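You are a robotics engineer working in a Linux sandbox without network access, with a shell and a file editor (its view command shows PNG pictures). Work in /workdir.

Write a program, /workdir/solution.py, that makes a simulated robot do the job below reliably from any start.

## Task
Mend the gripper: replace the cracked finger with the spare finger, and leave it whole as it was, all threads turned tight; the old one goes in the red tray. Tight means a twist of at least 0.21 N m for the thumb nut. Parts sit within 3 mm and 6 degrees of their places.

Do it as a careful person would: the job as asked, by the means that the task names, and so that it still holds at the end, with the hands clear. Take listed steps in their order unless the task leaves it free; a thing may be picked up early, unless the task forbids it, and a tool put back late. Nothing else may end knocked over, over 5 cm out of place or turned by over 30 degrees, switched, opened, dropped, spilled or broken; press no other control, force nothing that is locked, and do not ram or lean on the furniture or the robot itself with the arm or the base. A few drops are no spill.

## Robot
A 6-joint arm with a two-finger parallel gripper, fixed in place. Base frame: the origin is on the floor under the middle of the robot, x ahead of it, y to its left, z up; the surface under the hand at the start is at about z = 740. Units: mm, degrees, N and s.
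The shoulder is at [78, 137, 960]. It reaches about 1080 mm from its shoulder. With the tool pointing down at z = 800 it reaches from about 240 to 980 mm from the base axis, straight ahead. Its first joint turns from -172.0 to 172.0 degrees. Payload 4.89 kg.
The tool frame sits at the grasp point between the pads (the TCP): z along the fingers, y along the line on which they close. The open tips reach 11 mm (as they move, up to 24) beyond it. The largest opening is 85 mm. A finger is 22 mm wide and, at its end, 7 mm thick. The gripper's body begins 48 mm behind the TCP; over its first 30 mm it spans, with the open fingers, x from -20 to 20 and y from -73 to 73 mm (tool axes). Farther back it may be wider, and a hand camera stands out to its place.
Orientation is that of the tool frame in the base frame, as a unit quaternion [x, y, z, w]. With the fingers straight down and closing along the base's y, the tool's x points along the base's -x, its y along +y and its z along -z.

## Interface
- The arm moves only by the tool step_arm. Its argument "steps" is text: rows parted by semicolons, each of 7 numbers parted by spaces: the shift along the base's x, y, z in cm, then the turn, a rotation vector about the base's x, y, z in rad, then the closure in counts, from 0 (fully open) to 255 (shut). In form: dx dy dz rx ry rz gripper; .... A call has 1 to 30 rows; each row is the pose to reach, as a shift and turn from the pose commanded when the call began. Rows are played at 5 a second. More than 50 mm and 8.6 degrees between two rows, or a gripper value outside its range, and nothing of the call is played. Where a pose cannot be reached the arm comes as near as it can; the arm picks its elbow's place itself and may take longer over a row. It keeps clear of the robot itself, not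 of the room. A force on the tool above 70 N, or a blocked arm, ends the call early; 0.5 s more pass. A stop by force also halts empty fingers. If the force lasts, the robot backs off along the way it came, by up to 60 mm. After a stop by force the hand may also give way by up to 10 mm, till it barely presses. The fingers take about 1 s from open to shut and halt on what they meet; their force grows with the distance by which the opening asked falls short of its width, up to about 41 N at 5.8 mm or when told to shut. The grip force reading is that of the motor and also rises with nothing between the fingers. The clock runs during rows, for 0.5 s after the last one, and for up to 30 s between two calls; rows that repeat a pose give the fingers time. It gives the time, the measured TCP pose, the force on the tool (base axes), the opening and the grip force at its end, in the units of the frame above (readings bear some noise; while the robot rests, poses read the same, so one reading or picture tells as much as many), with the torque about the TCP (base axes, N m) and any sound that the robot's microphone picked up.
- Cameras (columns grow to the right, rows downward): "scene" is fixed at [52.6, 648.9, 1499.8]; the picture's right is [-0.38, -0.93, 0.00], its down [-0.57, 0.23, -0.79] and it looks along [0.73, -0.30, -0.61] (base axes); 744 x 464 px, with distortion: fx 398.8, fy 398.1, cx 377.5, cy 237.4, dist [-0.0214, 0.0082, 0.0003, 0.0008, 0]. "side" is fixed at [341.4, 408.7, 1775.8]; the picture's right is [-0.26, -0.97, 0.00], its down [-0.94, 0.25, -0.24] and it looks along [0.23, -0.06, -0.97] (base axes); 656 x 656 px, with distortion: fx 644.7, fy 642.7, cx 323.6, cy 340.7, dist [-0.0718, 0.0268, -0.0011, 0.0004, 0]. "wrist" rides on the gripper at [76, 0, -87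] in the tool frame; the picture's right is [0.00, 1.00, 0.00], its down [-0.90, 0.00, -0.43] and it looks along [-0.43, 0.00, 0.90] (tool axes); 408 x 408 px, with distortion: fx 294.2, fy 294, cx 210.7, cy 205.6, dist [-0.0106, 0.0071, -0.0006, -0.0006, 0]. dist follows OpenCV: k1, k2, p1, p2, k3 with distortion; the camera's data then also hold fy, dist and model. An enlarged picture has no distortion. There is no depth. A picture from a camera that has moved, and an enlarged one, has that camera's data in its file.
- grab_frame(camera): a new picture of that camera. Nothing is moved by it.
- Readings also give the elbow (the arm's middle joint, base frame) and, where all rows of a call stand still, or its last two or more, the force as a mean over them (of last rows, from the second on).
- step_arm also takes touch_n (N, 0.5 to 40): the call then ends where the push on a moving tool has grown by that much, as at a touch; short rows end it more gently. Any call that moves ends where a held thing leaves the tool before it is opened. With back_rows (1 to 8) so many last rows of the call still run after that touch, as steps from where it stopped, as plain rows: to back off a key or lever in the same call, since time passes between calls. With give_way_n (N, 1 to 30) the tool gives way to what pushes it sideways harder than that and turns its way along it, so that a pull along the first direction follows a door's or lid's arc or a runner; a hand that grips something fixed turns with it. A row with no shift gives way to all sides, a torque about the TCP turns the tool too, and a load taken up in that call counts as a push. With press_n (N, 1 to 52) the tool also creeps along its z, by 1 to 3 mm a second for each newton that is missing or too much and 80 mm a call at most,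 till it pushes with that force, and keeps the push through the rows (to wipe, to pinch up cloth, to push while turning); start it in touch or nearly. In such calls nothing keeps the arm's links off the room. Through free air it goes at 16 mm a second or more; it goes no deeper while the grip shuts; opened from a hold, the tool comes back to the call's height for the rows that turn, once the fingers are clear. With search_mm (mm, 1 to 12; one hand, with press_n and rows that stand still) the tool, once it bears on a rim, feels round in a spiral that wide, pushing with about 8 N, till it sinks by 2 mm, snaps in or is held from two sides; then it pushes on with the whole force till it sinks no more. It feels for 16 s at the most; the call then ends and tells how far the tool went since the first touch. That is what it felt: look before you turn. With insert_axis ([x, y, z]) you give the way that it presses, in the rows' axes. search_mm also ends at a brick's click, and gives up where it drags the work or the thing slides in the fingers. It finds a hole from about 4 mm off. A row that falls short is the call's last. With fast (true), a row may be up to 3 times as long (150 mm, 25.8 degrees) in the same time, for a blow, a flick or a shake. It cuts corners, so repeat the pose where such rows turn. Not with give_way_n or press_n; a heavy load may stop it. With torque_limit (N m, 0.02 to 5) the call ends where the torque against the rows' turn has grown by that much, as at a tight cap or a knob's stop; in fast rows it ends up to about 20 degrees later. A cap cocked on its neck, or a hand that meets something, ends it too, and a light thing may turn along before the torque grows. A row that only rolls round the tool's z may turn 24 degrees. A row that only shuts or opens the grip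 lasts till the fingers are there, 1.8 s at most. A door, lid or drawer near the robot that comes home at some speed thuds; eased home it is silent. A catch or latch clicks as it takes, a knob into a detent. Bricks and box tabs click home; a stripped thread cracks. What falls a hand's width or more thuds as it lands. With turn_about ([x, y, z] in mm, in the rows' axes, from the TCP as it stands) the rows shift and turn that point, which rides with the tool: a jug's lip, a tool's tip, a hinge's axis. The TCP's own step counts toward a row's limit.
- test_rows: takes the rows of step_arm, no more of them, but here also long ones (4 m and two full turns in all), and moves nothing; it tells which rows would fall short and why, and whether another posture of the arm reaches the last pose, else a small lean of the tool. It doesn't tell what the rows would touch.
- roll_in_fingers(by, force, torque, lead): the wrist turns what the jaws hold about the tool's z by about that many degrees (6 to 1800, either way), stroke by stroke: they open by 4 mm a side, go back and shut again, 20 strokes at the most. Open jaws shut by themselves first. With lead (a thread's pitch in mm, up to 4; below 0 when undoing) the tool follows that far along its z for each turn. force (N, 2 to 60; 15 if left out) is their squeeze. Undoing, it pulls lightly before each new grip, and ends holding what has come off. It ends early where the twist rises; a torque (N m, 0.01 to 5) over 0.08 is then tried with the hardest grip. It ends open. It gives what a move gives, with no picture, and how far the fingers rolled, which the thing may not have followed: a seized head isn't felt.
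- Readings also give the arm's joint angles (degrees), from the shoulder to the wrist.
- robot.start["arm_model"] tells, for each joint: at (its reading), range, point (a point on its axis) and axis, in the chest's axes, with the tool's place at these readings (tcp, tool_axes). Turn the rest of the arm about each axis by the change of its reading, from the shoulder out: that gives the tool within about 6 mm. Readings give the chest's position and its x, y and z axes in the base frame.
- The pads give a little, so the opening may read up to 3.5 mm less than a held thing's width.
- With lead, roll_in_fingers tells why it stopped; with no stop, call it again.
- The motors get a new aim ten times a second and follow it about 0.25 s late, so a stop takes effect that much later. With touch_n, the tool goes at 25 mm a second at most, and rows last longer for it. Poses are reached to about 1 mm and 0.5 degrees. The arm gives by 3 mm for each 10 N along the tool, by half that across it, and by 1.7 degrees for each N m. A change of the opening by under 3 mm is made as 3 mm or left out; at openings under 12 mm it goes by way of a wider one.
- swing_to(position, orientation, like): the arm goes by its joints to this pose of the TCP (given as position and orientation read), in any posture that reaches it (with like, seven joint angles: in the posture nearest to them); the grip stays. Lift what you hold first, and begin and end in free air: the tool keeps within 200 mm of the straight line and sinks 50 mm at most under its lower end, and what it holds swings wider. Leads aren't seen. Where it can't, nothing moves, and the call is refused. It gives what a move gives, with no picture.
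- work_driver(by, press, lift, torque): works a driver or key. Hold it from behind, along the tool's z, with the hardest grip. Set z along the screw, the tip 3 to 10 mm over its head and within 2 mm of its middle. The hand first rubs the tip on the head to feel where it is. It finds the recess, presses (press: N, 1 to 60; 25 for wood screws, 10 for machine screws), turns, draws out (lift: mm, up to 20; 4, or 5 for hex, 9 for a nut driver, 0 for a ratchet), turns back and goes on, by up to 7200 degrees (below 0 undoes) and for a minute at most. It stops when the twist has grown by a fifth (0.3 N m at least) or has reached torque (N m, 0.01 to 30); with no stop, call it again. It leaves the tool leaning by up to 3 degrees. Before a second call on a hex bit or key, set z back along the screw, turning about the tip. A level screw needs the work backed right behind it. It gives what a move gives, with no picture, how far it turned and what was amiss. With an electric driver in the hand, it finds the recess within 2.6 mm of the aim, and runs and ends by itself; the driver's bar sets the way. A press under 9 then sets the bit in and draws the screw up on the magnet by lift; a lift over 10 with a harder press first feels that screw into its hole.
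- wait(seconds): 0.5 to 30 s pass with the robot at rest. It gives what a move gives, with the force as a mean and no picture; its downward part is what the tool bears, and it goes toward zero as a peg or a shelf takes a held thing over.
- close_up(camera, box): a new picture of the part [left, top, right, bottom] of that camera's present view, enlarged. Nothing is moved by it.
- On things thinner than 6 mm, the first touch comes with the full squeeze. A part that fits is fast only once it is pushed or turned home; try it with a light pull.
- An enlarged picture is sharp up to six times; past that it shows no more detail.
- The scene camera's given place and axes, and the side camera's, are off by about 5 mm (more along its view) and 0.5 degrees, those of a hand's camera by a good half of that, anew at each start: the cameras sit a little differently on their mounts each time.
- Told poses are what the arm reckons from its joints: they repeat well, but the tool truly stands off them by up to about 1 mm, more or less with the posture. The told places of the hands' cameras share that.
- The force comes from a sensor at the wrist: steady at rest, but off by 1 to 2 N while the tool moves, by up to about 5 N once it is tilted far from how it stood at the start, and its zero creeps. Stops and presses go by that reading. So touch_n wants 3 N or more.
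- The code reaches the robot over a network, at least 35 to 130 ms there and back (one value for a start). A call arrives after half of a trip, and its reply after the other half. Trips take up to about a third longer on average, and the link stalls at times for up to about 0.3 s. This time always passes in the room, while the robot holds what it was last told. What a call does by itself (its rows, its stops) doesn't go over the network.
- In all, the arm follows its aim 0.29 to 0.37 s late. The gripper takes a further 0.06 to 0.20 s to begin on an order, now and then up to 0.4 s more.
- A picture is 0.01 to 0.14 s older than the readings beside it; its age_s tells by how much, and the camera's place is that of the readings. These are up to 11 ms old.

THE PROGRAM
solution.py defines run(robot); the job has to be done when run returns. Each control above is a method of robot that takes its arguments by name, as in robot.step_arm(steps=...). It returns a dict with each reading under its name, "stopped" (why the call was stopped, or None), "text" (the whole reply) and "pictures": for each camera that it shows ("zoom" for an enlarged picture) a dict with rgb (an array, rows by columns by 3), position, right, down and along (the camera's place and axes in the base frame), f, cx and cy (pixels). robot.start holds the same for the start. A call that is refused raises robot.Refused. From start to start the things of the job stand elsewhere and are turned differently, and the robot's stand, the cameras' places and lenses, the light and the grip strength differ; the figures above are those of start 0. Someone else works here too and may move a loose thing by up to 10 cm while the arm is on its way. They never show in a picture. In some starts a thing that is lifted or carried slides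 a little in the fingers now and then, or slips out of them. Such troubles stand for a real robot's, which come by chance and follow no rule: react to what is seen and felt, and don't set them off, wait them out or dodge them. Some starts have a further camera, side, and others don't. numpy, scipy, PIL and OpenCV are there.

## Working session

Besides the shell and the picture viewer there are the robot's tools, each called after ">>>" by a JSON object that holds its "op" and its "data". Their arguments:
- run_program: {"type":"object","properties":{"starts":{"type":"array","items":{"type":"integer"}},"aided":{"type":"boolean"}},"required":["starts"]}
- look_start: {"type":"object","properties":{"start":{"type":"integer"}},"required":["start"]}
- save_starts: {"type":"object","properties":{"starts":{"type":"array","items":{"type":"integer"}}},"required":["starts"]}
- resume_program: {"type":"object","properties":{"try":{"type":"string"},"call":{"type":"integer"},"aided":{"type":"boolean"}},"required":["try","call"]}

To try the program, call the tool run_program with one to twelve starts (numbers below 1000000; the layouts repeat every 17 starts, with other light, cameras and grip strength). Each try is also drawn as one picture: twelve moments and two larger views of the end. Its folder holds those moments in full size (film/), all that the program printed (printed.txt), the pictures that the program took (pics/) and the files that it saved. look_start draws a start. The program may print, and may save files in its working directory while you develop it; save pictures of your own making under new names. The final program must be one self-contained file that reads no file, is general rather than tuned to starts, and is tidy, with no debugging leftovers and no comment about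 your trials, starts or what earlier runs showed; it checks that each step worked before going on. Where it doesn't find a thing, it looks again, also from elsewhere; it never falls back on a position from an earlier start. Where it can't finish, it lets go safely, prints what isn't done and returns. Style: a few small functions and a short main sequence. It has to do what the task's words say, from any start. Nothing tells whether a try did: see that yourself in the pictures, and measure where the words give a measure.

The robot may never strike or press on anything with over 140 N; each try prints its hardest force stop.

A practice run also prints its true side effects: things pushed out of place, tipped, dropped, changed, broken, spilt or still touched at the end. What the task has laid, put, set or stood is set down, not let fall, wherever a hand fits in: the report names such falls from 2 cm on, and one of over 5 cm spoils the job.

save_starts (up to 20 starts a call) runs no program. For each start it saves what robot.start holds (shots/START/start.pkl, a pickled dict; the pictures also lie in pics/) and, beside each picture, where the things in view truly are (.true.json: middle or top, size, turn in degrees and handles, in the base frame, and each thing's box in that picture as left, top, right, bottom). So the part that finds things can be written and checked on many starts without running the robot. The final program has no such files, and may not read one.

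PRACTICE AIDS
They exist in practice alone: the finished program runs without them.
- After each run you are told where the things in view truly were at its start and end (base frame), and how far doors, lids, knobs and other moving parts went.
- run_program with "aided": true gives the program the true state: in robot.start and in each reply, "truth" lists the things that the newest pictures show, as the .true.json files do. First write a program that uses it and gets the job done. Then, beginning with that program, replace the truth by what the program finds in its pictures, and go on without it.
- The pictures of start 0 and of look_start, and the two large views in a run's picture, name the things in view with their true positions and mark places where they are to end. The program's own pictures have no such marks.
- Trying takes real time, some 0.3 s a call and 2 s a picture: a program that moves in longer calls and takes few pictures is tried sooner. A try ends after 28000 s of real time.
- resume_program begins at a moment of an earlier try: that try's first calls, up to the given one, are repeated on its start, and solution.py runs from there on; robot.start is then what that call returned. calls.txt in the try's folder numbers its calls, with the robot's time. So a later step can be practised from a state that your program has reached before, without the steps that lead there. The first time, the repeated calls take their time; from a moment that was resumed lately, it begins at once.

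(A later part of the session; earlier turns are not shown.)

```bash
cd /workdir && cat build.sh && cat src/a_geometry.py src/b_vision.py
```

```text
#!/bin/sh
cd /workdir
cat src/a_geometry.py src/b_vision.py src/c_hand.py src/d_job.py > core.py
if [ "$1" = final ]; then cp core.py solution.py; else cat core.py src/z_dev.py > solution.py; fi
python -m py_compile solution.py && wc -l solution.py
"""Mend the gripper on the bench: swap its cracked finger for the spare one.

Poses are 4 x 4 matrices, in mm and degrees. Once the gripper's rail is found they are all
given in its frame: origin on the table under its middle, x along it, y away from the robot.
"""
from collections import namedtuple
from contextlib import suppress
from functools import lru_cache
from itertools import product
from operator import itemgetter

import cv2
import numpy as np
from numpy.linalg import inv, norm
from scipy.ndimage import label, maximum_filter1d
from scipy.spatial import ConvexHull
from scipy.spatial.transform import Rotation

TABLE = 740                       # height of the table in the base frame
TABLE_COLOUR = (165, 148, 113)    # its colour in a well balanced picture
SLOTS = (-130, -65, 0, 65, 130)   # the fingers' places along the rail
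STUDS = (-178, 178)               # the nuts' places along the rail
FINGER_SEAT, PLATE_SEAT, NUT_SEAT, TRAY_FLOOR = 52, 62, 66, 4
THREAD = 7.8                      # a nut's travel on its stud
CLEAR = 150                       # at this height the empty hand passes over all the parts
LOW, MARGIN = 28, 12              # a carried part's least height, and its least distance from things
LANE = -70                        # long moves run along this line, in front of the rail
NUT_HOLD = 27                     # the TCP's height over the base of a nut that it turns
UPRIGHT = 20                      # a part that leans more than this has fallen over
SWING = 56                        # the hand may turn this far either way beside a finger
LEAD = 1.25 * 2 * SWING / 360     # a nut's travel in one such stroke
TIGHT = 0.36                      # N m, the twist that the nuts are given
DOWN = np.diag([-1.0, 1.0, -1.0, 1.0])


class Trouble(Exception):
    """A step can't be completed."""


class Setback(Trouble):
    """A step went wrong, but can be tried again."""


# ---------------------------------------------------------------- geometry

def frame(shift=(0, 0, 0), turn=(0, 0, 0)):
    pose = np.eye(4)
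    pose[:3, :3] = Rotation.from_rotvec(turn, degrees=True).as_matrix()
    pose[:3, 3] = shift
    return pose


def at(x=0, y=0, z=0, yaw=0):
    return frame((x, y, z), (0, 0, yaw))


def pitched(angle):
    return frame(turn=(0, angle, 0))


def turn_of(pose):
    return Rotation.from_matrix(pose[:3, :3]).as_rotvec(degrees=True)


def yaw_of(pose):
    return np.degrees(np.arctan2(pose[1, 0], pose[0, 0]))


def tilt_of(pose):
    return np.degrees(np.arccos(np.clip(pose[2, 2], -1, 1)))


def wrap(angle):
    return (angle + 180) % 360 - 180


def apply(pose, points):
    return np.asarray(points, float) @ pose[:3, :3].T + pose[:3, 3]


def unit(vectors):
    return vectors / np.maximum(norm(vectors, axis=-1, keepdims=True), 1e-9)


def box(xs, ys, zs):
    return list(product(xs, ys, zs))


def disc(radius, zs, x=0):
    angles = np.linspace(0, 2 * np.pi, 40, endpoint=False)
    return [(x + radius * np.cos(a), radius * np.sin(a), z) for a in angles for z in zs]


class Body:
    """A union of convex solids, each given by the planes of its faces."""

    def __init__(self, planes=()):
        self.planes = list(planes)

    def __add__(self, other):
        return Body(self.planes + other.planes)

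    def placed(self, pose):
        return Body(planes @ inv(pose) for planes in self.planes)

    def distance(self, points):
        """About how far each point lies outside the body; below zero inside."""
        return np.min([(points @ p[:, :3].T + p[:, 3]).max(-1) for p in self.planes], axis=0)

    def hides(self, eye, points, limit=0.995):
        """Whether the body meets the line of sight to each point, before that share of the way."""
        hidden = np.zeros(points.shape[:-1], bool)
        for planes in self.planes:
            slope = (points - eye) @ planes[:, :3].T + 1e-9
            share = -(planes[:, :3] @ eye + planes[:, 3]) / slope
            enter = np.where(slope < 0, share, 0).max(-1)
            hidden |= enter < np.where(slope > 0, share, limit).min(-1).clip(max=limit)
        return hidden


class Shape(Body):
    """A body that is given by the corners of its solids, with points along its edges."""

    def __init__(self, solids, spacing=1.5):
        super().__init__()
        edges = []
        for corners in map(np.array, solids):
            hull = ConvexHull(corners)
            self.planes.append(np.unique(hull.equations.round(6), axis=0))
            normals = hull.equations[:, :3]
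            for (face, corner), other in np.ndenumerate(hull.neighbors):
                if other > face and normals[face] @ normals[other] < 0.9999:
                    a, b = corners[np.delete(hull.simplices[face], corner)]
                    count = max(1, round(norm(b - a) / spacing))
                    edges += [(a + (b - a) * (k + 0.5) / count, unit(b - a), normals[face], normals[other])
                              for k in range(count)]
        edges = np.array(edges).transpose(1, 0, 2)
        points, _, left, right = edges
        seam = np.minimum(self.distance(points + 0.05 * left - 0.02 * right),
                          self.distance(points + 0.05 * right - 0.02 * left)) < 0
        self.points, self.tangents, self.left, self.right = edges[:, ~seam]

    def bottom(self, pose):
        return apply(pose, self.points)[:, 2].min()

    def edges(self, eye, creases):
        """Points on the outline as seen from the eye, and the way outward at each."""
        sight = self.points - eye
        outward = unit(np.cross(self.tangents, sight))
        outward *= np.where((outward * (self.left + self.right)).sum(1) < 0, -1, 1)[:, None]
        seen = ((sight * self.left).sum(1) > 0) != ((sight * self.right).sum(1) > 0)
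        seen[seen] = ~self.hides(eye, (self.points + 0.3 * outward)[seen], np.inf)
        if creases:
            seen |= ((self.left * self.right).sum(1) < 0.5) & ~self.hides(eye, self.points)
        return self.points[seen], outward[seen]


def nut_solids(x=0):
    """The knob, the collar, and the bore as a core that just stands out, so that its rims count as edges."""
    return [disc(14.78, (6, 18), x), disc(9, (0, 7), x), disc(4.3, (-0.05, 18.05), x)]


def finger_solids():
    horns = [box((2.5 * s, 17 * s), (-7, 7), (33,)) + box((9.5 * s, 17 * s), (-7, 7), (50,))
             + box((12 * s, 13.6 * s), (-3.9, 3.9), (56,)) for s in (-1, 1)]
    return [box((-21, 21), (-13, 13), (0, 9.7)), box((-17, 17), (-7, 7), (9.7, 33))] + horns


def plate_solids():
    holes = sorted([(x, 4.7, 4.7) for x in STUDS] + [(x, 18.5, 8.6) for x in SLOTS])
    ends = [-200] + [x + s * length for x, length, _ in holes for s in (-1, 1)] + [200]
    bars = [box(span, (-21, 21), (0, 4)) for span in zip(ends[::2], ends[1::2])]
    sides = [box((x - length, x + length), (s * width, s * 21), (0, 4))
             for x, length, width in holes for s in (-1, 1)]
    return bars + sides + [box((-149, 149), (21 * s, 23.85 * s), (0, 14)) for s in (-1, 1)]


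def tray_solids():
    return [wall for s in (-1, 1) for wall in (box((-65, 65), (52 * s, 55 * s), (0, 20)),
                                               box((62 * s, 65 * s), (-55, 55), (0, 20)))]


def tip_length(opening):
    """How far the finger tips stand out beyond the TCP at that opening."""
    return np.sqrt(57.15 ** 2 - (opening / 2 - 6.2) ** 2) - 33.15


@lru_cache(maxsize=None)
def hand_shape(opening):
    half, tip = opening / 2, tip_length(opening)
    jaws = [box((-11, 11), (s * half, s * (half + 7)), (tip, tip - 37))
            + box((-19, 19), (s * half, s * (half + 33)), (-48,)) for s in (-1, 1)]
    palm, camera = box((-20, 20), (-half - 33, half + 33), (-48, -78)), box((20, 105), (-25, 25), (-68, -130))
    return Shape(jaws + [palm, camera], 7)


BOTH_NUTS = Shape(nut_solids(STUDS[0]) + nut_solids(STUDS[1]))
FRAME = Shape([box((-200, 200), (-22, 22), (36, PLATE_SEAT - 1)),          # rail
               *(box((x - 4, x + 4), (-4, 4), (36, 81)) for x in STUDS),   # studs
               box((-90, 90), (-60, 60), (0, 10))], 100)                   # foot
LEAFLET = Shape([box((-240, 240), (85, 400), (0,)) + box((-240, 240), (200, 400), (270,))], 100)


# ---------------------------------------------------------------- seeing

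def contrast(a, b):
    return (a - b) / (a + b + 30)


def ramp(values, low, high):
    return np.clip((values - low) / (high - low), 0, 1)


def blue(r, g, b):
    return ramp(contrast(b, r), 0.2, 0.34)


def brass(r, g, b):
    return ramp(contrast(g, b), 0.15, 0.25) * ramp(contrast(r, g), -0.08, 0)


def red(r, g, b):
    return ramp(contrast(r, g), 0.22, 0.34) * ramp(contrast(g, b), 0.3, 0.2)


def green(r, g, b):
    return ramp(contrast(g, r), 0.1, 0.2) * ramp(contrast(g, b), 0, 0.1)


def grey(r, g, b):
    return ramp(contrast(g, b), 0.075, 0.045) * ramp(contrast(b, r), 0.3, 0.2) * ramp(abs(contrast(r, g)), 0.25, 0.17)


def dark(r, g, b):
    return grey(r, g, b) * ramp(r, 110, 80)


def bare(r, g, b):
    r0, g0, b0 = TABLE_COLOUR
    tint = np.hypot(contrast(r, g) - contrast(r0, g0), contrast(g, b) - contrast(g0, b0))
    return (tint < 0.05) & (abs(contrast(g, g0)) < 0.22)


# middle: the height at which the part is gripped; rests: the pitch and spin of each way in which it can lie
Part = namedtuple("Part", "name shape tone middle rests", defaults=(0, ()))
NUTS = [Part(f"{side} thumb nut", Shape(nut_solids()), brass, 12, ((0, 0), (46, 0), (90, 0), (180, 0)))
        for side in ("left", "right")]
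PLATE = Part("keeper plate", Shape(plate_solids(), 3), dark, 7, ((0, 0), (180, 0)))
SPARE = Part("spare finger", Shape(finger_solids()), blue, 27, ((0, 0), (96, 0), (98, 90)))
CRACKED = SPARE._replace(name="cracked finger", tone=grey)
RED_TRAY = Part("red tray", Shape(tray_solids(), 100), red)
GREEN_TRAY = RED_TRAY._replace(name="green tray", tone=green)
RAIL, HUB = Part("rail", FRAME, grey), Part("hub", Shape([disc(45, (0, 36))], 100), brass)

GRID = np.dstack(np.meshgrid(np.arange(-480, 481, 2.0), np.arange(-400, 281, 2.0), [0.0]))


def camera_of(picture):
    """The camera's pose in the base frame, as told with its picture."""
    return np.vstack([np.array([picture[key] for key in ("right", "down", "along", "position")]).T, (0, 0, 0, 1)])


class View:
    """A picture, the pose of the camera that took it, what blocks its sight, and what looks like the thing sought."""

    def __init__(self, picture, camera, gain=1, blockers=Body(), lookalikes=Body()):
        self.focal = np.array([picture["f"], picture.get("fy", picture["f"])])
        self.centre = np.array([picture["cx"], picture["cy"]])
        self.distortion = picture.get("dist", (0, 0))[:2]
        self.image = cv2.GaussianBlur((picture["rgb"] * gain).astype(np.float32), (0, 0), 0.7)
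        self.camera, self.blockers, self.lookalikes = camera, blockers, lookalikes

    def project(self, local):
        """Pixels of points that are given in the camera's frame."""
        flat = local[..., :2] / np.maximum(local[..., 2:], 1)
        square = np.minimum((flat ** 2).sum(-1, keepdims=True), 2)
        return flat * (1 + square * (self.distortion[0] + square * self.distortion[1])) * self.focal + self.centre

    def pixels(self, points):
        return self.project(apply(inv(self.camera), points))

    def colours(self, pixels):
        return cv2.remap(self.image, pixels.astype(np.float32), None, cv2.INTER_LINEAR,
                         borderMode=cv2.BORDER_REPLICATE)

    def tone(self, tone, pixels):
        return tone(*np.moveaxis(self.colours(pixels), -1, 0))

    def covers(self, pixels):
        return ((pixels > 2) & (pixels < np.array(self.image.shape[1::-1]) - 3)).all(-1)

    def shows(self, points):
        """Whether each point lies within the picture and not behind a blocker."""
        shown = self.covers(self.pixels(points))
        shown[shown] = ~self.blockers.hides(self.camera[:3, 3], points[shown])
        return shown

    def mask(self, tone, grid):
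        """Which points of the grid fall on that tone in the picture."""
        pixels = self.pixels(grid).reshape(len(grid), -1, 2)
        return (self.covers(pixels) & (self.tone(tone, pixels) > 0.5)).reshape(grid.shape[:-1])

    def match(self, shape, tone, pose, reach, creases=False):
        """The shape's edge points, the image edge found across each, its normal, and whether it is distinct."""
        points, outward = shape.edges(apply(inv(pose), self.camera[:3, 3]), creases)
        shown = self.shows(apply(pose, points))
        points, outward = points[shown], outward[shown]
        if not len(points):
            return points, np.zeros((0, 2)), np.zeros((0, 2)), np.zeros(0, bool)
        pixels = self.pixels(apply(pose, points))
        normals = unit(self.pixels(apply(pose, points + 0.1 * outward)) - pixels)
        steps = np.arange(-reach - 4, reach + 5)
        lines = pixels[:, None] + normals[:, None] * steps[:, None]
        colours, tones = self.colours(lines), self.tone(tone, lines)
        slope = norm(colours[:, 4:-2] - colours[:, 2:-4], axis=2)
        appeal = slope if creases else np.sqrt(slope) * (0.3 + np.clip(tones[:, :-6] - tones[:, 6:], 0, 1))
        peaks = (slope[:, 1:-1] >= slope[:, :-2]) & (slope[:, 1:-1] >= slope[:, 2:]) & (slope[:, 1:-1] > 8)
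        peak = (appeal[:, 1:-1] * peaks).argmax(1) + 1
        before, best, after = (slope[np.arange(len(peak)), peak + k] for k in (-1, 0, 1))
        between = np.clip(0.5 * (before - after) / np.minimum(before - 2 * best + after, -1e-6), -1, 1)
        return points, pixels + normals * (steps[peak + 3] + between)[:, None], normals, peaks.any(1)

    def agreement(self, shape, tone, pose):
        """The share of the shape's outline and creases that lie on edges of the picture; four sides count alike."""
        shares = []
        for reach, creases in ((5, False), (3, True)):
            points, found, normals, distinct = self.match(shape, tone, pose, reach, creases)
            close = distinct & (norm(self.pixels(apply(pose, points)) - found, axis=1) < 1.5)
            sides = 2 * (abs(normals[:, 0]) > abs(normals[:, 1])) + (normals.sum(1) > 0)
            weights = 1 / np.bincount(sides, None, 4).clip(min=12)[sides]
            shares.append(weights @ close / max(weights.sum(), 3))
        return np.mean(shares)


def fit(shape, tone, pose, views, slack, camera_slack=(0,) * 6, reaches=(16, 11, 7, 5, 3, 2)):
    """Shift and turn the pose, and the camera on its mount, till the shape's edges lie on those seen.

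    The slacks give the errors to be expected: three shifts and three turns each.
    """
    scale, change = np.r_[slack, camera_slack], np.zeros(12)
    free = np.eye(12)[scale > 0]

    def poses(change):
        shift, turn, camera_shift, camera_turn = (change * scale).reshape(4, 3)
        return pose @ frame(shift, turn), frame(camera_shift, camera_turn)

    def misses(change):
        moved, mount = poses(change)
        return np.concatenate([((view.project(apply(inv(view.camera @ mount) @ moved, points[good])) - found[good])
                                * normals[good]).sum(1) for view, (points, found, normals, good) in zip(views, matches)])

    for reach in reaches:
        moved, mount = poses(change)
        matches = [view.match(shape, tone, view.camera @ inv(view.camera @ mount) @ moved, reach, reach < 4)
                   for view in views]
        for softness in (reach / 2, reach / 3, reach / 4):
            miss = misses(change)
            slopes = np.array([misses(change + 1e-3 * axis) - miss for axis in free]) / 1e-3
            weighted = slopes / (1 + (miss / softness) ** 2)
            change = change - np.linalg.solve(weighted @ slopes.T + 8 * np.eye(len(free)),
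                                              weighted @ miss + 8 * free @ change) @ free
    return poses(change)


def best_fit(part, guesses, views, slack):
    """The pose of the part that agrees best with the views, or None if none agrees well."""
    best, most = None, 0.55
    for guess, reaches in product(guesses, ((4, 3, 2), (24, 16, 11, 7, 5, 3, 2))):
        pose, _ = fit(part.shape, part.tone, guess, views, slack, reaches=reaches)
        agreement = np.mean([view.agreement(part.shape, part.tone, pose) for view in views])
        if agreement > most:
            best, most = pose, agreement + 0.015
    return best


def patches(grid, mask, least):
    """The points of each connected patch of the mask that has more than so many."""
    labels, _ = label(mask)
    return [grid[labels == k] for k, count in enumerate(np.bincount(labels.ravel())) if k and count > least]


def bounds(points):
    """A level frame along the smallest rectangle round the points, and that rectangle's length and width."""
    middle, (length, width), yaw = cv2.minAreaRect(points[:, :2].astype(np.float32))
    return at(*middle, points[:, 2].mean(), yaw + 90 * (width > length)), max(length, width), min(length, width)


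def clouds(part, views, place):
    """Clouds of points round that place that could be the part: two views show its tone there, and none denies it."""
    grid = np.moveaxis(np.mgrid[-260:261:4, -260:261:4, -40:150:4], 0, -1) + (*place[:2], 0.0)
    toned = np.array([view.mask(part.tone, grid) for view in views])
    solid = toned.sum(0) > 1
    points, toned = grid[solid], toned[:, solid]
    shown = np.array([view.shows(points) for view in views])
    alike = np.array([view.lookalikes.hides(view.camera[:3, 3], points, np.inf) for view in views])
    solid[solid] = ((toned & shown & ~alike).sum(0) > 1) & (toned | ~shown).all(0)
    length = np.ptp(part.shape.points[:, 0])
    return [cloud for cloud in patches(grid, solid, 50) if length / 2 < bounds(cloud)[1] < length + 90]


def guesses_for(part, cloud):
    """Poses in which the part may lie in the cloud."""
    tries = [at(x) for x in (0, -25, 25, -50, 50)] if part is PLATE else [at(yaw=yaw) for yaw in range(0, 360, 45)]
    poses = [bounds(cloud)[0] @ one @ pitched(pitch) @ at(z=-part.middle, yaw=spin)
             for pitch, spin in part.rests for one in tries]
    return [at(z=max(-part.shape.bottom(pose), 0)) @ pose for pose in poses]


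def spot_rail(view, robot_place):
    """How well a row of four blue fingers and one other between two nuts shows, its pose, and that other's place."""
    mask = blue(*np.moveaxis(view.image, -1, 0)) > 0.5
    _, _, stats, middles = cv2.connectedComponentsWithStats(mask.astype(np.uint8))
    middles = middles[1:][np.argsort(-stats[1:, cv2.CC_STAT_AREA])[:25]]
    if not len(middles):
        return 0, None, None
    rays = np.c_[(middles - view.centre) / view.focal, np.ones(len(middles))] @ view.camera[:3, :3].T
    level = FINGER_SEAT + 30
    seeds = view.camera[:3, 3] + rays * (level - view.camera[2, 3]) / rays[:, 2:]
    poses = [at(x, y, 0, yaw) @ at(-slot) for x, y, _ in seeds for yaw in range(0, 180, 2) for slot in SLOTS]

    def share(tone, places, half):
        patches = np.array([box((x - half, x, x + half), (-5, 0, 5), (level,)) for x in places])
        points = np.einsum("nij,mj->nmi", np.array(poses)[:, :3], np.c_[patches.reshape(-1, 3), np.ones(9 * len(places))])
        return (view.tone(tone, view.pixels(points)) * view.shows(points)).reshape(len(poses), -1, 9).mean(2)

    fingers, gaps, nuts = share(blue, SLOTS, 12), share(blue, np.add(SLOTS[1:], -32.5), 7), share(brass, STUDS, 8)
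    scores = fingers.sum(1) - 2 * fingers.min(1) - gaps.sum(1) + 0.5 * nuts.sum(1)
    best = scores.argmax()
    pose, slot = poses[best], SLOTS[fingers[best].argmin()]
    if pose[:2, 1] @ (pose[:2, 3] - robot_place[:2]) < 0:
        pose, slot = pose @ at(yaw=180), -slot
    return scores[best], pose, slot
```

```bash
cd /workdir && cat src/c_hand.py
```

```text
# ---------------------------------------------------------------- moving

class Hand:
    """The robot's hand: where it is, what it holds, what stands round it, how it moves and what it sees."""

    def __init__(self, robot):
        self.robot, self.reading = robot, robot.start
        self.origin = at(z=TABLE)
        self.mount = inv(self.origin @ self.pose) @ camera_of(robot.start["pictures"]["wrist"])
        self.shoulder = np.add(robot.start["chest position"], robot.start["arm_model"]["point"][0]) - (0, 0, TABLE)
        self.aim, self.opening = self.pose, 85
        self.gain = 1                       # the white balance of the wrist camera
        self.places = {}                    # the pose of each thing that is known to stand upright
        self.seats, self.parking = {}, {}   # where each part belongs, and where it can be put down
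        self.last_place = None              # where the search for a lost part begins
        self.misses = 0                     # how many grips have failed in a row
        self.part = self.held = None        # the part last gripped, and its pose in the tool's frame

    @property
    def pose(self):
        turn = Rotation.from_quat(self.reading["orientation"]).as_rotvec(degrees=True)
        return inv(self.origin) @ frame(self.reading["position"], turn)

    @property
    def twist(self):
        return self.reading["moment"][2]

    @property
    def holding(self):
        return self.reading["gripper_width"] > self.opening + 4

    @property
    def facing(self):
        """The yaw along the rail that leaves the wrist most freedom."""
        return 180 * int(self.posture(at(z=100) @ DOWN)[0] > 90)

    def surroundings(self, but=None, tone=None):
        """The body of all known things but one, or of those among them that have that tone."""
        return sum((thing.shape.placed(pose) for thing, pose in self.places.items()
                    if thing != but and tone in (None, thing.tone)), Body())

    def work_in(self, pose):
        """Give all poses from now on in the frame of this one."""
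        self.origin = self.origin @ pose
        self.aim, self.shoulder = inv(pose) @ self.aim, apply(inv(pose), self.shoulder)

    def posture(self, pose):
        """The arm's heading, the last joint's angle and the arm's stretch with the tool at that pose."""
        wrist = apply(pose, (0, 0, -242)) - self.shoulder
        heading = np.degrees(np.arctan2(wrist[1], wrist[0]) - np.arcsin(127 / max(norm(wrist[:2]), 127)))
        side = at(yaw=heading)[:3, 1]
        stretch = norm(wrist - 127 * side - 100 * unit(np.cross(pose[:3, 2], side)))
        return heading, wrap(heading - yaw_of(pose @ DOWN)), stretch

    def within_reach(self, pose):
        """The pose, leaning outward as far as the arm needs to get there."""
        pose = pose.copy()
        for _ in range(30):
            heading, _, stretch = self.posture(pose)
            if stretch < 806:
                break
            pose[:3, :3] = frame(turn=-at(yaw=heading)[:3, 1])[:3, :3] @ pose[:3, :3]
        return pose

    def path(self, start, end, step, turn_step):
        """Even steps from start to end, turning the way that the last joint allows."""
        (heading0, roll0, _), (heading1, roll1, _) = self.posture(start), self.posture(end)
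        spin = wrap(heading1 - heading0) - (roll1 - roll0)
        lean, shift = turn_of(at(yaw=-spin) @ end @ inv(start)), end[:3, 3] - start[:3, 3]
        if norm(shift[:2]) + norm(lean) > 0.05 or abs(shift[2]) > 2 or tilt_of(start @ DOWN) > 1:
            turn_step = min(turn_step, 8)
        count = int(max(norm(shift) / step, (abs(spin) + norm(lean)) / turn_step)) + 1
        poses = [at(yaw=spin * k / count) @ frame(turn=lean * k / count) @ start for k in range(1, count + 1)]
        for k, pose in enumerate(poses, 1):
            pose[:3, 3] = start[:3, 3] + shift * k / count
        return poses

    def row(self, pose, opening):
        axes = self.origin[:3, :3]
        shift = axes @ (pose[:3, 3] - self.aim[:3, 3]) / 10
        turn = np.radians(axes @ turn_of(pose @ inv(self.aim)))
        return " ".join(f"{value:.5f}" for value in (*shift, *turn)) + f" {np.clip((86 - opening) / 0.337, 0, 255):.0f}"

    def move(self, *stops, step=36, turn_step=23, **limits):
        """Go through the stops, each a pose or an opening. Returns False if something ended the move early."""
        rows, pose, opening = [], self.aim, self.opening
        for stop in stops:
            if np.ndim(stop):
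                rows += [(between, opening) for between in self.path(pose, stop, step, turn_step)]
            else:
                rows.append((pose, stop))
            pose, opening = rows[-1]
        while rows:
            call = []
            while rows and len(call) < 30 and norm(turn_of(rows[0][0] @ inv(self.aim))) < 155:
                call.append(rows.pop(0))
            self.reading = self.robot.step_arm(steps="; ".join(self.row(*row) for row in call), **limits)
            self.aim, self.opening = call[-1]
            miss = inv(self.aim) @ self.pose
            if self.reading["stopped"] or norm(miss[:3, 3]) > 10 or norm(turn_of(miss)) > 6:
                self.aim = self.pose
                return False
        return True

    def swing(self, goal):
        """Go a long way, high above the table, into the arm's usual posture."""
        self.move(at(z=max(goal[2, 3] - self.aim[2, 3], 0)) @ self.aim)
        goal = self.within_reach(goal)
        heading, roll, _ = self.posture(goal)
        told = self.origin @ goal
        with suppress(self.robot.Refused):
            self.reading = self.robot.swing_to(position=told[:3, 3].tolist(), like=[heading, 0, 0, 100, 100, 90, roll],
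                                               orientation=Rotation.from_matrix(told[:3, :3]).as_quat().tolist())
            self.aim = self.pose
        self.move(goal)

    def align(self, goal):
        """Go to the goal in free air, and take out what the arm misses it by."""
        for _ in range(2):
            self.aim = self.pose
            self.move(goal, goal, step=15, turn_step=5)
            miss = inv(goal) @ self.pose
            if norm(miss[:3, 3]) < 0.3 and norm(turn_of(miss)) < 0.15:
                break

    def route(self, goal):
        """The corners of a way to the goal that keeps in front of the rail and the leaflet."""
        lane = [at(y=min(LANE - pose[1, 3], 0)) @ pose for pose in (self.aim, goal)]
        return [self.aim, *lane, goal] if abs(goal[0, 3] - self.aim[0, 3]) > 60 else [self.aim, goal]

    def travel(self, goal):
        """Take the empty hand to the goal, above all the parts. Returns whether it got there."""
        corners = [at(z=max(CLEAR - pose[2, 3], 0)) @ pose for pose in self.route(goal)]
        return self.move(*map(self.within_reach, corners + [goal] * 3))

    def carry(self, goal):
        """Take the held part gently to over its goal, no higher than it needs to clear what is on the way."""
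        load = apply(self.held, self.part.shape.points[::5])
        points, things = np.vstack([load, hand_shape(self.reading["gripper_width"]).points]), self.surroundings()

        def least_height(pose):
            lifts = LOW - apply(pose, load)[:, 2].min() + np.arange(0, 120, 3)
            room = things.distance(apply(pose, points) + lifts[:, None, None] * (0, 0, 1)).min(1)
            return pose[2, 3] + max(lifts[room < MARGIN] + 3, default=lifts[0])

        corners = self.route(self.within_reach(goal @ inv(self.held)))
        poses = [self.aim] + [pose for leg in zip(corners, corners[1:]) for pose in self.path(*leg, 15.9, 7.9)]
        heights = maximum_filter1d([least_height(pose) for pose in poses], 3)
        stops = [self.within_reach(at(z=height - pose[2, 3]) @ pose) for pose, height in zip(poses, heights)]
        if not (self.move(*stops, step=17) and self.holding):
            raise Setback(f"the {self.part.name} did not get to its place")

    def look(self, part=None, point=None, radius=55):
        """The wrist camera's view, enlarged round the point if one is given.

        With a part given, what the other things hide of it is left out.
        """
        if point is None:
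            picture = self.robot.grab_frame(camera="wrist")["pictures"]["wrist"]
        else:
            lens = self.robot.start["pictures"]["wrist"]
            local = apply(inv(self.pose @ self.mount), point)
            size = lens["rgb"].shape[0]
            half = int(np.clip(lens["f"] * radius / local[2], size / 12, size / 2))
            middle = np.array([lens["cx"], lens["cy"]]) + lens["f"] * local[:2] / local[2]
            column, row = (int(value) for value in np.clip(middle, half, size - half))
            picture = self.robot.close_up(camera="wrist", box=[column - half, row - half, column + half, row + half])
            picture = picture["pictures"]["zoom"]
        jaws = Body(hand_shape(self.reading["gripper_width"]).planes[:-1]).placed(self.pose)
        if part is None:
            return View(picture, self.pose @ self.mount, self.gain, jaws)
        return View(picture, self.pose @ self.mount, self.gain, jaws + self.surroundings(part) + LEAFLET,
                    self.surroundings(part, part.tone))
```

```bash
cd /workdir && sed -n 1,420p src/d_job.py
```

```text
# ---------------------------------------------------------------- finding the way round the bench

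def above(pose, height):
    """The tool pointing down at that height over a pose, closing along its y."""
    return pose @ at(z=height) @ DOWN


def find_rail(hand):
    """Find the rail, work in its frame from now on, and return the cracked finger's place along it."""
    def as_told(picture):
        return View(picture, inv(hand.origin) @ camera_of(picture))

    views = [as_told(picture) for picture in hand.robot.start["pictures"].values()]
    for bearing in (0, 40, -40, 80, -80, 120, -120, None):
        score, rail, slot = max((spot_rail(view, hand.shoulder) for view in views), key=lambda found: found[0])
        for _ in range(2):
            if score > 2.8:
                hand.swing(above(rail @ at(0, -50, 0, 90), 350))
                view = hand.look()
                score, rail, slot = spot_rail(view, hand.shoulder)
                if score > 4.1:
                    hand.work_in(rail)
                    return slot
        if bearing is not None:
            hand.swing(above(at(yaw=bearing) @ at(560), 350))
            views = [hand.look(), as_told(hand.robot.grab_frame(camera="scene")["pictures"]["scene"])]
    raise Trouble("the gripper's rail was not found")


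def calibrate(hand):
    """Look at both nuts from several sides to fix the rail's frame and the camera's seat on the hand."""
    views, rail, mount = [hand.look()], np.eye(4), np.eye(4)
    rail, _ = fit(BOTH_NUTS, brass, at(z=NUT_SEAT), views, (5, 5, 0, 0, 0, 2), reaches=(10, 7, 5, 3))
    for stud, yaw, height in ((1, 90, 140), (1, 0, 85), (1, 180, 85), (0, 180, 85), (0, 0, 85), (0, 90, 140)):
        nut = rail @ at(STUDS[stud], yaw=yaw)
        hand.travel(above(nut, height))
        views.append(hand.look(point=apply(nut, (0, 0, 12))))
        rail, mount = fit(BOTH_NUTS, brass, rail, views, (4, 4, 0, 0, 0, 1), (2, 2, 2, 0.3, 0.3, 0.3))
    for view in views:
        view.camera = view.camera @ mount
    if np.median([view.agreement(BOTH_NUTS, brass, rail) for view in views]) < 0.6:
        raise Trouble("the thumb nuts could not be measured")
    hand.mount = hand.mount @ mount
    hand.work_in(rail @ at(z=-NUT_SEAT))


def close_look(hand, part, point):
    return hand.look(part, None if part is PLATE else point)


def look_round(hand, part, place, wide=False):
    """Views of a place from three sides."""
    views = []
    for yaw in (180 - hand.facing, 90, hand.facing):
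        if wide:
            hand.travel(above(at(place[0], np.clip(place[1], -220, 50), 0, yaw) @ at(-60), 270))
        else:
            hand.travel(above(at(place[0], np.clip(place[1], -330, 50), 0, yaw), CLEAR))
        views.append(hand.look(part) if wide else close_look(hand, part, place))
    return views


def survey(hand, part, place):
    """Wide views of the table round that place. The trays that they show are noted."""
    hand.move(85)
    views = look_round(hand, part, place, wide=True)
    for tray in (RED_TRAY, GREEN_TRAY):
        mask = np.any([view.mask(tray.tone, GRID) & view.mask(tray.tone, GRID + (0, 0, 20)) for view in views], axis=0)
        for patch in patches(GRID, cv2.morphologyEx(mask.astype(np.uint8), cv2.MORPH_CLOSE, np.ones((25, 25))), 2000):
            pose, length, width = bounds(patch)
            if abs(length - 130) < 12 and abs(width - 110) < 12:
                hand.places[tray] = pose
    return views


def vantages(near):
    """Places from which to search the table, the nearest first."""
    places = [(x, y) for x in (-270, 0, 270) for y in (0, -220)]
    return [near[:2]] + sorted(places, key=lambda place: norm(np.subtract(place, near[:2])))


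def balance_white(hand):
    hand.travel(above(at(0, -230, 0, 90), 270))
    view = hand.look()
    front = GRID[view.shows(GRID) & (GRID[..., 1] < LANE)]
    hand.gain = TABLE_COLOUR / np.median(view.colours(view.pixels(front[None, ::7]))[0], axis=0)


def find_parking(hand):
    """Choose a free place on the table for each part."""
    views = survey(hand, None, (0, -200))
    taken = (GRID[..., 1] > LANE) | ~np.any([view.mask(bare, GRID) for view in views], axis=0)
    plate = np.any([view.mask(dark, GRID) for view in views], axis=0) & (GRID[..., 1] < LANE) & (GRID[..., 1] > -350)
    for part, size, wish in ((PLATE, (450, 100), (0, -260)), (SPARE, (130, 90), (0, -150)),
                             (NUTS[0], (80, 80), (-110, -120)), (NUTS[1], (80, 80), (110, -120))):
        blocked = cv2.medianBlur((taken & ~plate if part is PLATE else taken).astype(np.uint8), 5)
        clutter = cv2.boxFilter(blocked, cv2.CV_32F, (size[0] // 2, size[1] // 2), normalize=False)
        place = GRID.reshape(-1, 3)[np.argmin(2 * clutter + norm(GRID[..., :2] - wish, axis=2))]
        taken |= (abs(GRID - place)[..., :2] < np.divide(size, 2) - 15).all(-1)
        hand.parking[part] = at(*place, hand.facing)
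    hand.parking[CRACKED] = hand.parking[SPARE]


# ---------------------------------------------------------------- finding the parts

def middle_of(part, pose):
    return apply(pose, (0, 0, part.middle))


def inspect(hand, part, guesses):
    """Look at a part from three sides. Returns its pose, or None if it isn't near any of the guesses."""
    return best_fit(part, guesses, look_round(hand, part, middle_of(part, guesses[0])), (8, 8, 8, 5, 5, 10))


def search(hand, part, near):
    """Look all over the table and the rail for a part, however it lies."""
    for place in vantages(near):
        found = clouds(part, survey(hand, part, place), place)
        for cloud in sorted(found, key=lambda cloud: norm(cloud.mean(0) - near)):
            pose = inspect(hand, part, guesses_for(part, cloud) + [hand.seats[part]])
            if pose is not None:
                return pose
    raise Trouble(f"the {part.name} was not found")


def locate(hand, part):
    """The part's pose. One that is not held in place by the rail is looked at anew."""
    pose = hand.places.pop(part, None)
    if pose is None:
        return search(hand, part, hand.last_place)
    if pose[2, 3] > FINGER_SEAT - 5:
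        return pose
    grip = grips(hand, part, pose)[0]
    hand.move(grip.width + 18)
    hand.travel(at(z=70) @ grip.tool)
    seen = best_fit(part, [pose], [close_look(hand, part, middle_of(part, pose))], (6, 6, 1, 0, 0, 10))
    return search(hand, part, pose[:3, 3]) if seen is None else seen


def find_tray(hand):
    """The red tray's pose, and where the cracked finger is if it lies in there."""
    last = hand.places.pop(RED_TRAY, at(-230))
    for place in vantages(last[:3, 3]):
        views = survey(hand, CRACKED, place)
        if RED_TRAY in hand.places:
            tray = hand.places[RED_TRAY]
            spots = [apply(inv(tray), cloud.mean(0)) for cloud in clouds(CRACKED, views, tray[:3, 3])]
            return tray, [tray @ at(x, y, TRAY_FLOOR) for x, y, z in spots if abs(x) < 53 and abs(y) < 43 and z < 45]
    raise Trouble("the red tray was not found")


# ---------------------------------------------------------------- choosing grips

# stance: a frame at the part's middle whose z is about upward; plain: whether it is the grip for the part's next move
Grip = namedtuple("Grip", "tool width stance plain")


def ease(hand, part, tool, points):
    """How much room the points on the tool have at that pose, less what counts against the arm's posture."""
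    room = (hand.surroundings(part) + LEAFLET).distance(apply(tool, points)).min()
    roll, swing = hand.posture(tool)[1], wrap(yaw_of(tool @ DOWN) - hand.facing)
    return min(room, 14) - abs(swing) / 100 - 100 * (abs(roll) > 160)


def tray_place(hand, tray):
    """Where the cracked finger can stand in the tray, clear of its walls and with room for the hand."""
    held = inv(above(at(), 38))
    points = np.vstack([hand_shape(32).points[::3], apply(held, CRACKED.shape.points[::8])])

    def merit(pose):
        tool = at(z=-40) @ hand.within_reach(at(z=40) @ pose @ inv(held))
        return ease(hand, CRACKED, tool, points) - norm(pose[:2, 3] - tray[:2, 3]) / 5 - tilt_of(tool @ DOWN) / 2

    return max((tray @ at(x, y, TRAY_FLOOR, yaw) for x in range(-32, 33, 8) for y in range(-24, 25, 8)
                for yaw in range(0, 360, 30)), key=merit)


def stands(part, pose):
    return tilt_of(pose) < (90 if part is PLATE else UPRIGHT)


def stance_of(hand, part, pose):
    """The frame from which grips are reckoned. The top of a fallen nut or finger points against its x."""
    if stands(part, pose) or part is PLATE:
        return pose @ at(z=part.middle) @ pitched(0 if stands(part, pose) else 180)
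    yaw = np.degrees(np.arctan2(-pose[1, 2], -pose[0, 2])) if tilt_of(pose) < 160 else hand.facing
    return at(*middle_of(part, pose), yaw)


def off_the_floor(tool, width, floor):
    return at(z=max(floor + 3 - hand_shape(width).bottom(tool), 0)) @ tool


def grip_on(part, pose, spot):
    """The tool's pose to grip the part at that spot, along its y, and the part's width between the pads."""
    tool = above(spot, 11)
    points = apply(inv(tool) @ pose, part.shape.points)
    width = round(np.ptp(points[(abs(points[:, 0]) < 11) & (points[:, 2] < 23), 1]))
    return off_the_floor(tool, width, part.shape.bottom(pose)), width


def grips(hand, part, pose):
    """Ways to grip the part, the easiest first: one for each way in which the jaws can close on it."""
    stance, upright, found = stance_of(hand, part, pose), stands(part, pose), []

    def rated(spin, lean, slide, rise):
        turned = stance @ at(yaw=spin)
        tool, width = grip_on(part, pose, turned @ at(slide, 0, rise) @ pitched(lean))
        if upright or part is PLATE:
            plain = not (lean or slide or rise) and (part in NUTS or spin % 180 == 0)
        else:
            plain = (spin, lean, slide, rise) == (0, -30, 0, 0)
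        merit = ease(hand, part, tool, hand_shape(width + 18).points) + 11 * plain
        merit -= abs(lean) / 10 + abs(slide) / 3 + rise / 3
        return merit, Grip(tool, width, turned if upright or part is PLATE else stance, plain)

    rises = np.arange(0, np.ptp(apply(pose, part.shape.points)[:, 2]) / 2, 7)
    for spin in range(0, 360, 180 if part is PLATE else 30 if upright and part in NUTS else 90):
        options = product([spin], (0, -30, 30, -50, 50), (0, -6, 6), rises)
        found.append(max((rated(*option) for option in options), key=itemgetter(0)))
    found.sort(key=itemgetter(0), reverse=True)
    return [grip for merit, grip in found if merit >= min(0, found[0][0])]


# ---------------------------------------------------------------- handling the parts

def grasp(hand, part, pose, tool, width):
    """Come down over the part at that pose and close on it."""
    hover = tool @ at(z=-45)
    hand.move(width + 18)
    if hand.travel(hover):
        hand.align(hand.within_reach(hover))
        hand.move(hand.within_reach(tool), step=5, touch_n=8)
    if norm(hand.pose[:3, 3] - tool[:3, 3]) < 3:
        hand.move(width - 10, hand.aim)
        if -3.7 < hand.reading["gripper_width"] - width < 2.3:
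            hand.part, hand.held, hand.misses = part, inv(hand.aim) @ pose, 0
            return
    hand.misses += 1
    hand.move(width + 18, hand.aim, hand.aim @ at(z=-45), step=15)
    raise Setback(f"the {part.name} could not be gripped")


def release(hand, opening):
    hand.move(opening, hand.aim, at(z=45) @ hand.aim, step=15)


def lower(hand, goal, force):
    """Lower the held part toward the goal till it touches. Returns how far short it stops."""
    tool = hand.within_reach(goal @ inv(hand.held))
    hand.align(at(z=hand.aim[2, 3] - tool[2, 3]) @ tool)
    if hand.holding:
        hand.move(at(z=-8) @ tool, step=2.5, touch_n=force)
    if not hand.holding:
        raise Setback(f"the {hand.part.name} slipped out of the fingers")
    return hand.pose[2, 3] - tool[2, 3]


def set_down(hand, goal):
    hand.carry(goal)
    lower(hand, goal, 5)
    release(hand, hand.reading["gripper_width"] + 18)
    if tilt_of(goal) < UPRIGHT:
        hand.places[hand.part] = goal


def turn_over(hand, pose):
    """Turn the parked plate over by one end. Once the other is back on the table, it pivots between the pads."""
    place = hand.parking[PLATE] @ at(yaw=180)
    spot = place @ at(186, 0, 12)
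    tool, width = grip_on(PLATE, pose, spot @ pitched(45))
    grasp(hand, PLATE, pose, tool, width)
    stops = []
    for angle in range(1, 179, 3):
        motion = place @ at(np.interp(angle, (0, 105), (-200, 200))) @ pitched(-angle) @ at(200) @ inv(place)
        motion = at(z=np.interp(angle, (0, 20, 90, 105), (0, 8, 8, 0)) - PLATE.shape.bottom(motion @ pose)) @ motion
        stops.append(motion @ spot @ pitched(np.interp(angle, (105, 180), (0, 135))) @ inv(spot) @ tool)
    if not hand.move(*stops):
        raise Setback("the keeper plate could not be turned over")
    release(hand, width + 18)


def turn_up(hand, part, pose, grip):
    """Bring a fallen or hemmed-in part to a free place; with a plain grip, turn it by up to a quarter toward upright."""
    def laid(turn):
        goal = hand.parking[PLATE if part is PLATE else SPARE] @ pitched(turn) @ inv(grip.stance) @ pose
        return at(z=-part.shape.bottom(goal)) @ goal

    goal = laid(min(tilt_of(pose), 90) if grip.plain and part is not PLATE else 0)
    grasp(hand, part, pose, pose @ inv(goal) @ off_the_floor(goal @ inv(pose) @ grip.tool, grip.width, 0), grip.width)
    x, y, z = middle_of(part, pose)
    if abs(x) < 225 and abs(y) < 45 and z < 36:
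        hand.move(at(0, np.copysign(55, y) - y, 3) @ hand.aim, step=8)      # out from under the rail
    hand.carry(laid(0))
    set_down(hand, goal)
    hand.places.pop(part, None)
    hand.last_place = goal[:3, 3]
    if part is PLATE and not stands(part, goal):
        turn_over(hand, goal)


def allow_for_slide(hand):
    """See whether the held part has slid in the fingers, and if so by how much."""
    part, tool = hand.part, hand.pose
    guesses = [tool @ at(x, 0, z) @ hand.held for x, z in ((0, 0), (0, 5), (0, 10), (-7, 0), (7, 0))]
    pose = best_fit(part, guesses, [close_look(hand, part, middle_of(part, guesses[0]))], (2.5, 0.6, 2.5, 0.5, 0.5, 0.5))
    if pose is not None and norm(pose[:3, 3] - guesses[0][:3, 3]) > 3:
        hand.held = inv(tool) @ pose


def insert(hand, seat, force):
    """Put the held part into a seat that fits it closely."""
    for offset in ((0, 0), (1.2, 0), (-1.2, 0), (0, 1), (0, -1)):
        hand.carry(seat)
        if hand.part is not SPARE:          # the jaws hide too much of a finger
            allow_for_slide(hand)
        if lower(hand, seat @ at(*offset), force) < 3.5:
            return
    raise Setback(f"the {hand.part.name} does not go into its place")


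def is_seated(hand, part):
    pose = inspect(hand, part, [hand.seats[part]])
    if pose is None:
        return False
    hand.places[part], miss = pose, inv(hand.seats[part]) @ pose
    return norm(miss[:2, 3]) < 2.6 and miss[2, 3] < 2 and norm(turn_of(miss)) < 5


# ---------------------------------------------------------------- the threads

def regrip(hand, axis, angle):
    """The stops to let go of the nut, turn the hand to that angle about its axis and grip again."""
    here = yaw_of(inv(axis) @ hand.aim @ DOWN)
    return 40, above(axis @ at(yaw=here), 0), *[above(axis @ at(yaw=angle), 0)] * 2, 19


def unscrew(hand, nut, pose):
    """Turn the nut at that pose off its stud and end up holding it."""
    grasp(hand, nut, pose, above(pose, NUT_HOLD), 29)
    for stroke in range(32):
        axis = pose @ at(z=NUT_HOLD + min(stroke * LEAD, NUT_SEAT + THREAD - pose[2, 3]))
        end = above(axis @ at(yaw=SWING), LEAD)
        whole = hand.move(*regrip(hand, axis, -SWING), end, at(z=3) @ end)
        if whole and not hand.holding:
            raise Setback(f"the {nut.name} slipped out of the fingers")
        if hand.pose[2, 3] > end[2, 3] + 2 and hand.move(at(z=15) @ end, step=4, touch_n=8) and hand.holding:
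            return
    release(hand, 40)
    raise Trouble(f"the {nut.name} does not come off")


def tighten(hand, axis):
    """Turn the nut on by one stroke at most, in small steps. Returns whether that made it tight."""
    hand.move(40, hand.aim)
    slack = hand.twist
    hand.move(*regrip(hand, axis, SWING))
    for angle in range(SWING - 4, -SWING, -4):
        hand.move(*[above(axis @ at(yaw=angle), 0)] * 2)
        if hand.twist > slack + TIGHT:
            return True
    return False


def run_down(hand, seat):
    """Run the held nut, which rests on the stud's tip, down its thread. Returns whether it got tight."""
    hand.move(seat @ at(z=THREAD - 1, yaw=-SWING) @ inv(hand.held), turn_step=8)
    for stroke in range(32):
        axis = seat @ at(z=NUT_HOLD + max(THREAD - stroke * LEAD, 0))
        hand.move(*regrip(hand, axis, SWING))
        if not hand.holding:
            return False
        free = hand.move(above(axis @ at(yaw=-SWING), -1), turn_step=23 if stroke < 15 else 8, torque_limit=0.12)
        if not free and tighten(hand, axis):
            return True
    return False


# ---------------------------------------------------------------- the steps of the job

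def get_ready(hand):
    """Find the gripper, the spare finger and room to work."""
    slot = find_rail(hand)
    calibrate(hand)
    hand.places = {nut: at(x, 0, NUT_SEAT, hand.facing) for nut, x in zip(NUTS, STUDS)}
    hand.places.update({PLATE: at(0, 0, PLATE_SEAT, hand.facing), CRACKED: at(slot, 0, FINGER_SEAT, hand.facing)})
    hand.seats = {**hand.places, SPARE: hand.places[CRACKED]}
    hand.places.update({SPARE._replace(name=f"finger at {x}"): at(x, 0, FINGER_SEAT) for x in SLOTS if x != slot})
    hand.places.update({RAIL: at(), HUB: at()})
    balance_white(hand)
    find_parking(hand)
    hand.places[SPARE] = search(hand, SPARE, np.array([270, 0, 0]))


def fetch(hand, part):
    """Find a part, stand it up if it has fallen over, and take it; by another grip after each miss."""
    for _ in range(7):
        pose = locate(hand, part)
        for stud in STUDS * (part in NUTS):
            if norm(pose[:3, 3] - (stud, 0, NUT_SEAT + THREAD / 2)) < 7:
                return unscrew(hand, part, at(stud, 0, pose[2, 3], hand.facing))
        choices = grips(hand, part, pose)
        grip = choices[hand.misses % len(choices)]
        if grip.plain and stands(part, pose):
            return grasp(hand, part, grip.stance @ at(z=-part.middle), grip.tool, grip.width)
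        turn_up(hand, part, pose, grip)
    raise Trouble(f"the {part.name} does not stand up")


def take_off(hand, part):
    """Take a nut or the plate off the rail and put it down on the table."""
    fetch(hand, part)
    set_down(hand, hand.parking[part])


def discard(hand, part):
    """Put the cracked finger into the red tray."""
    for placed in (False, True):
```

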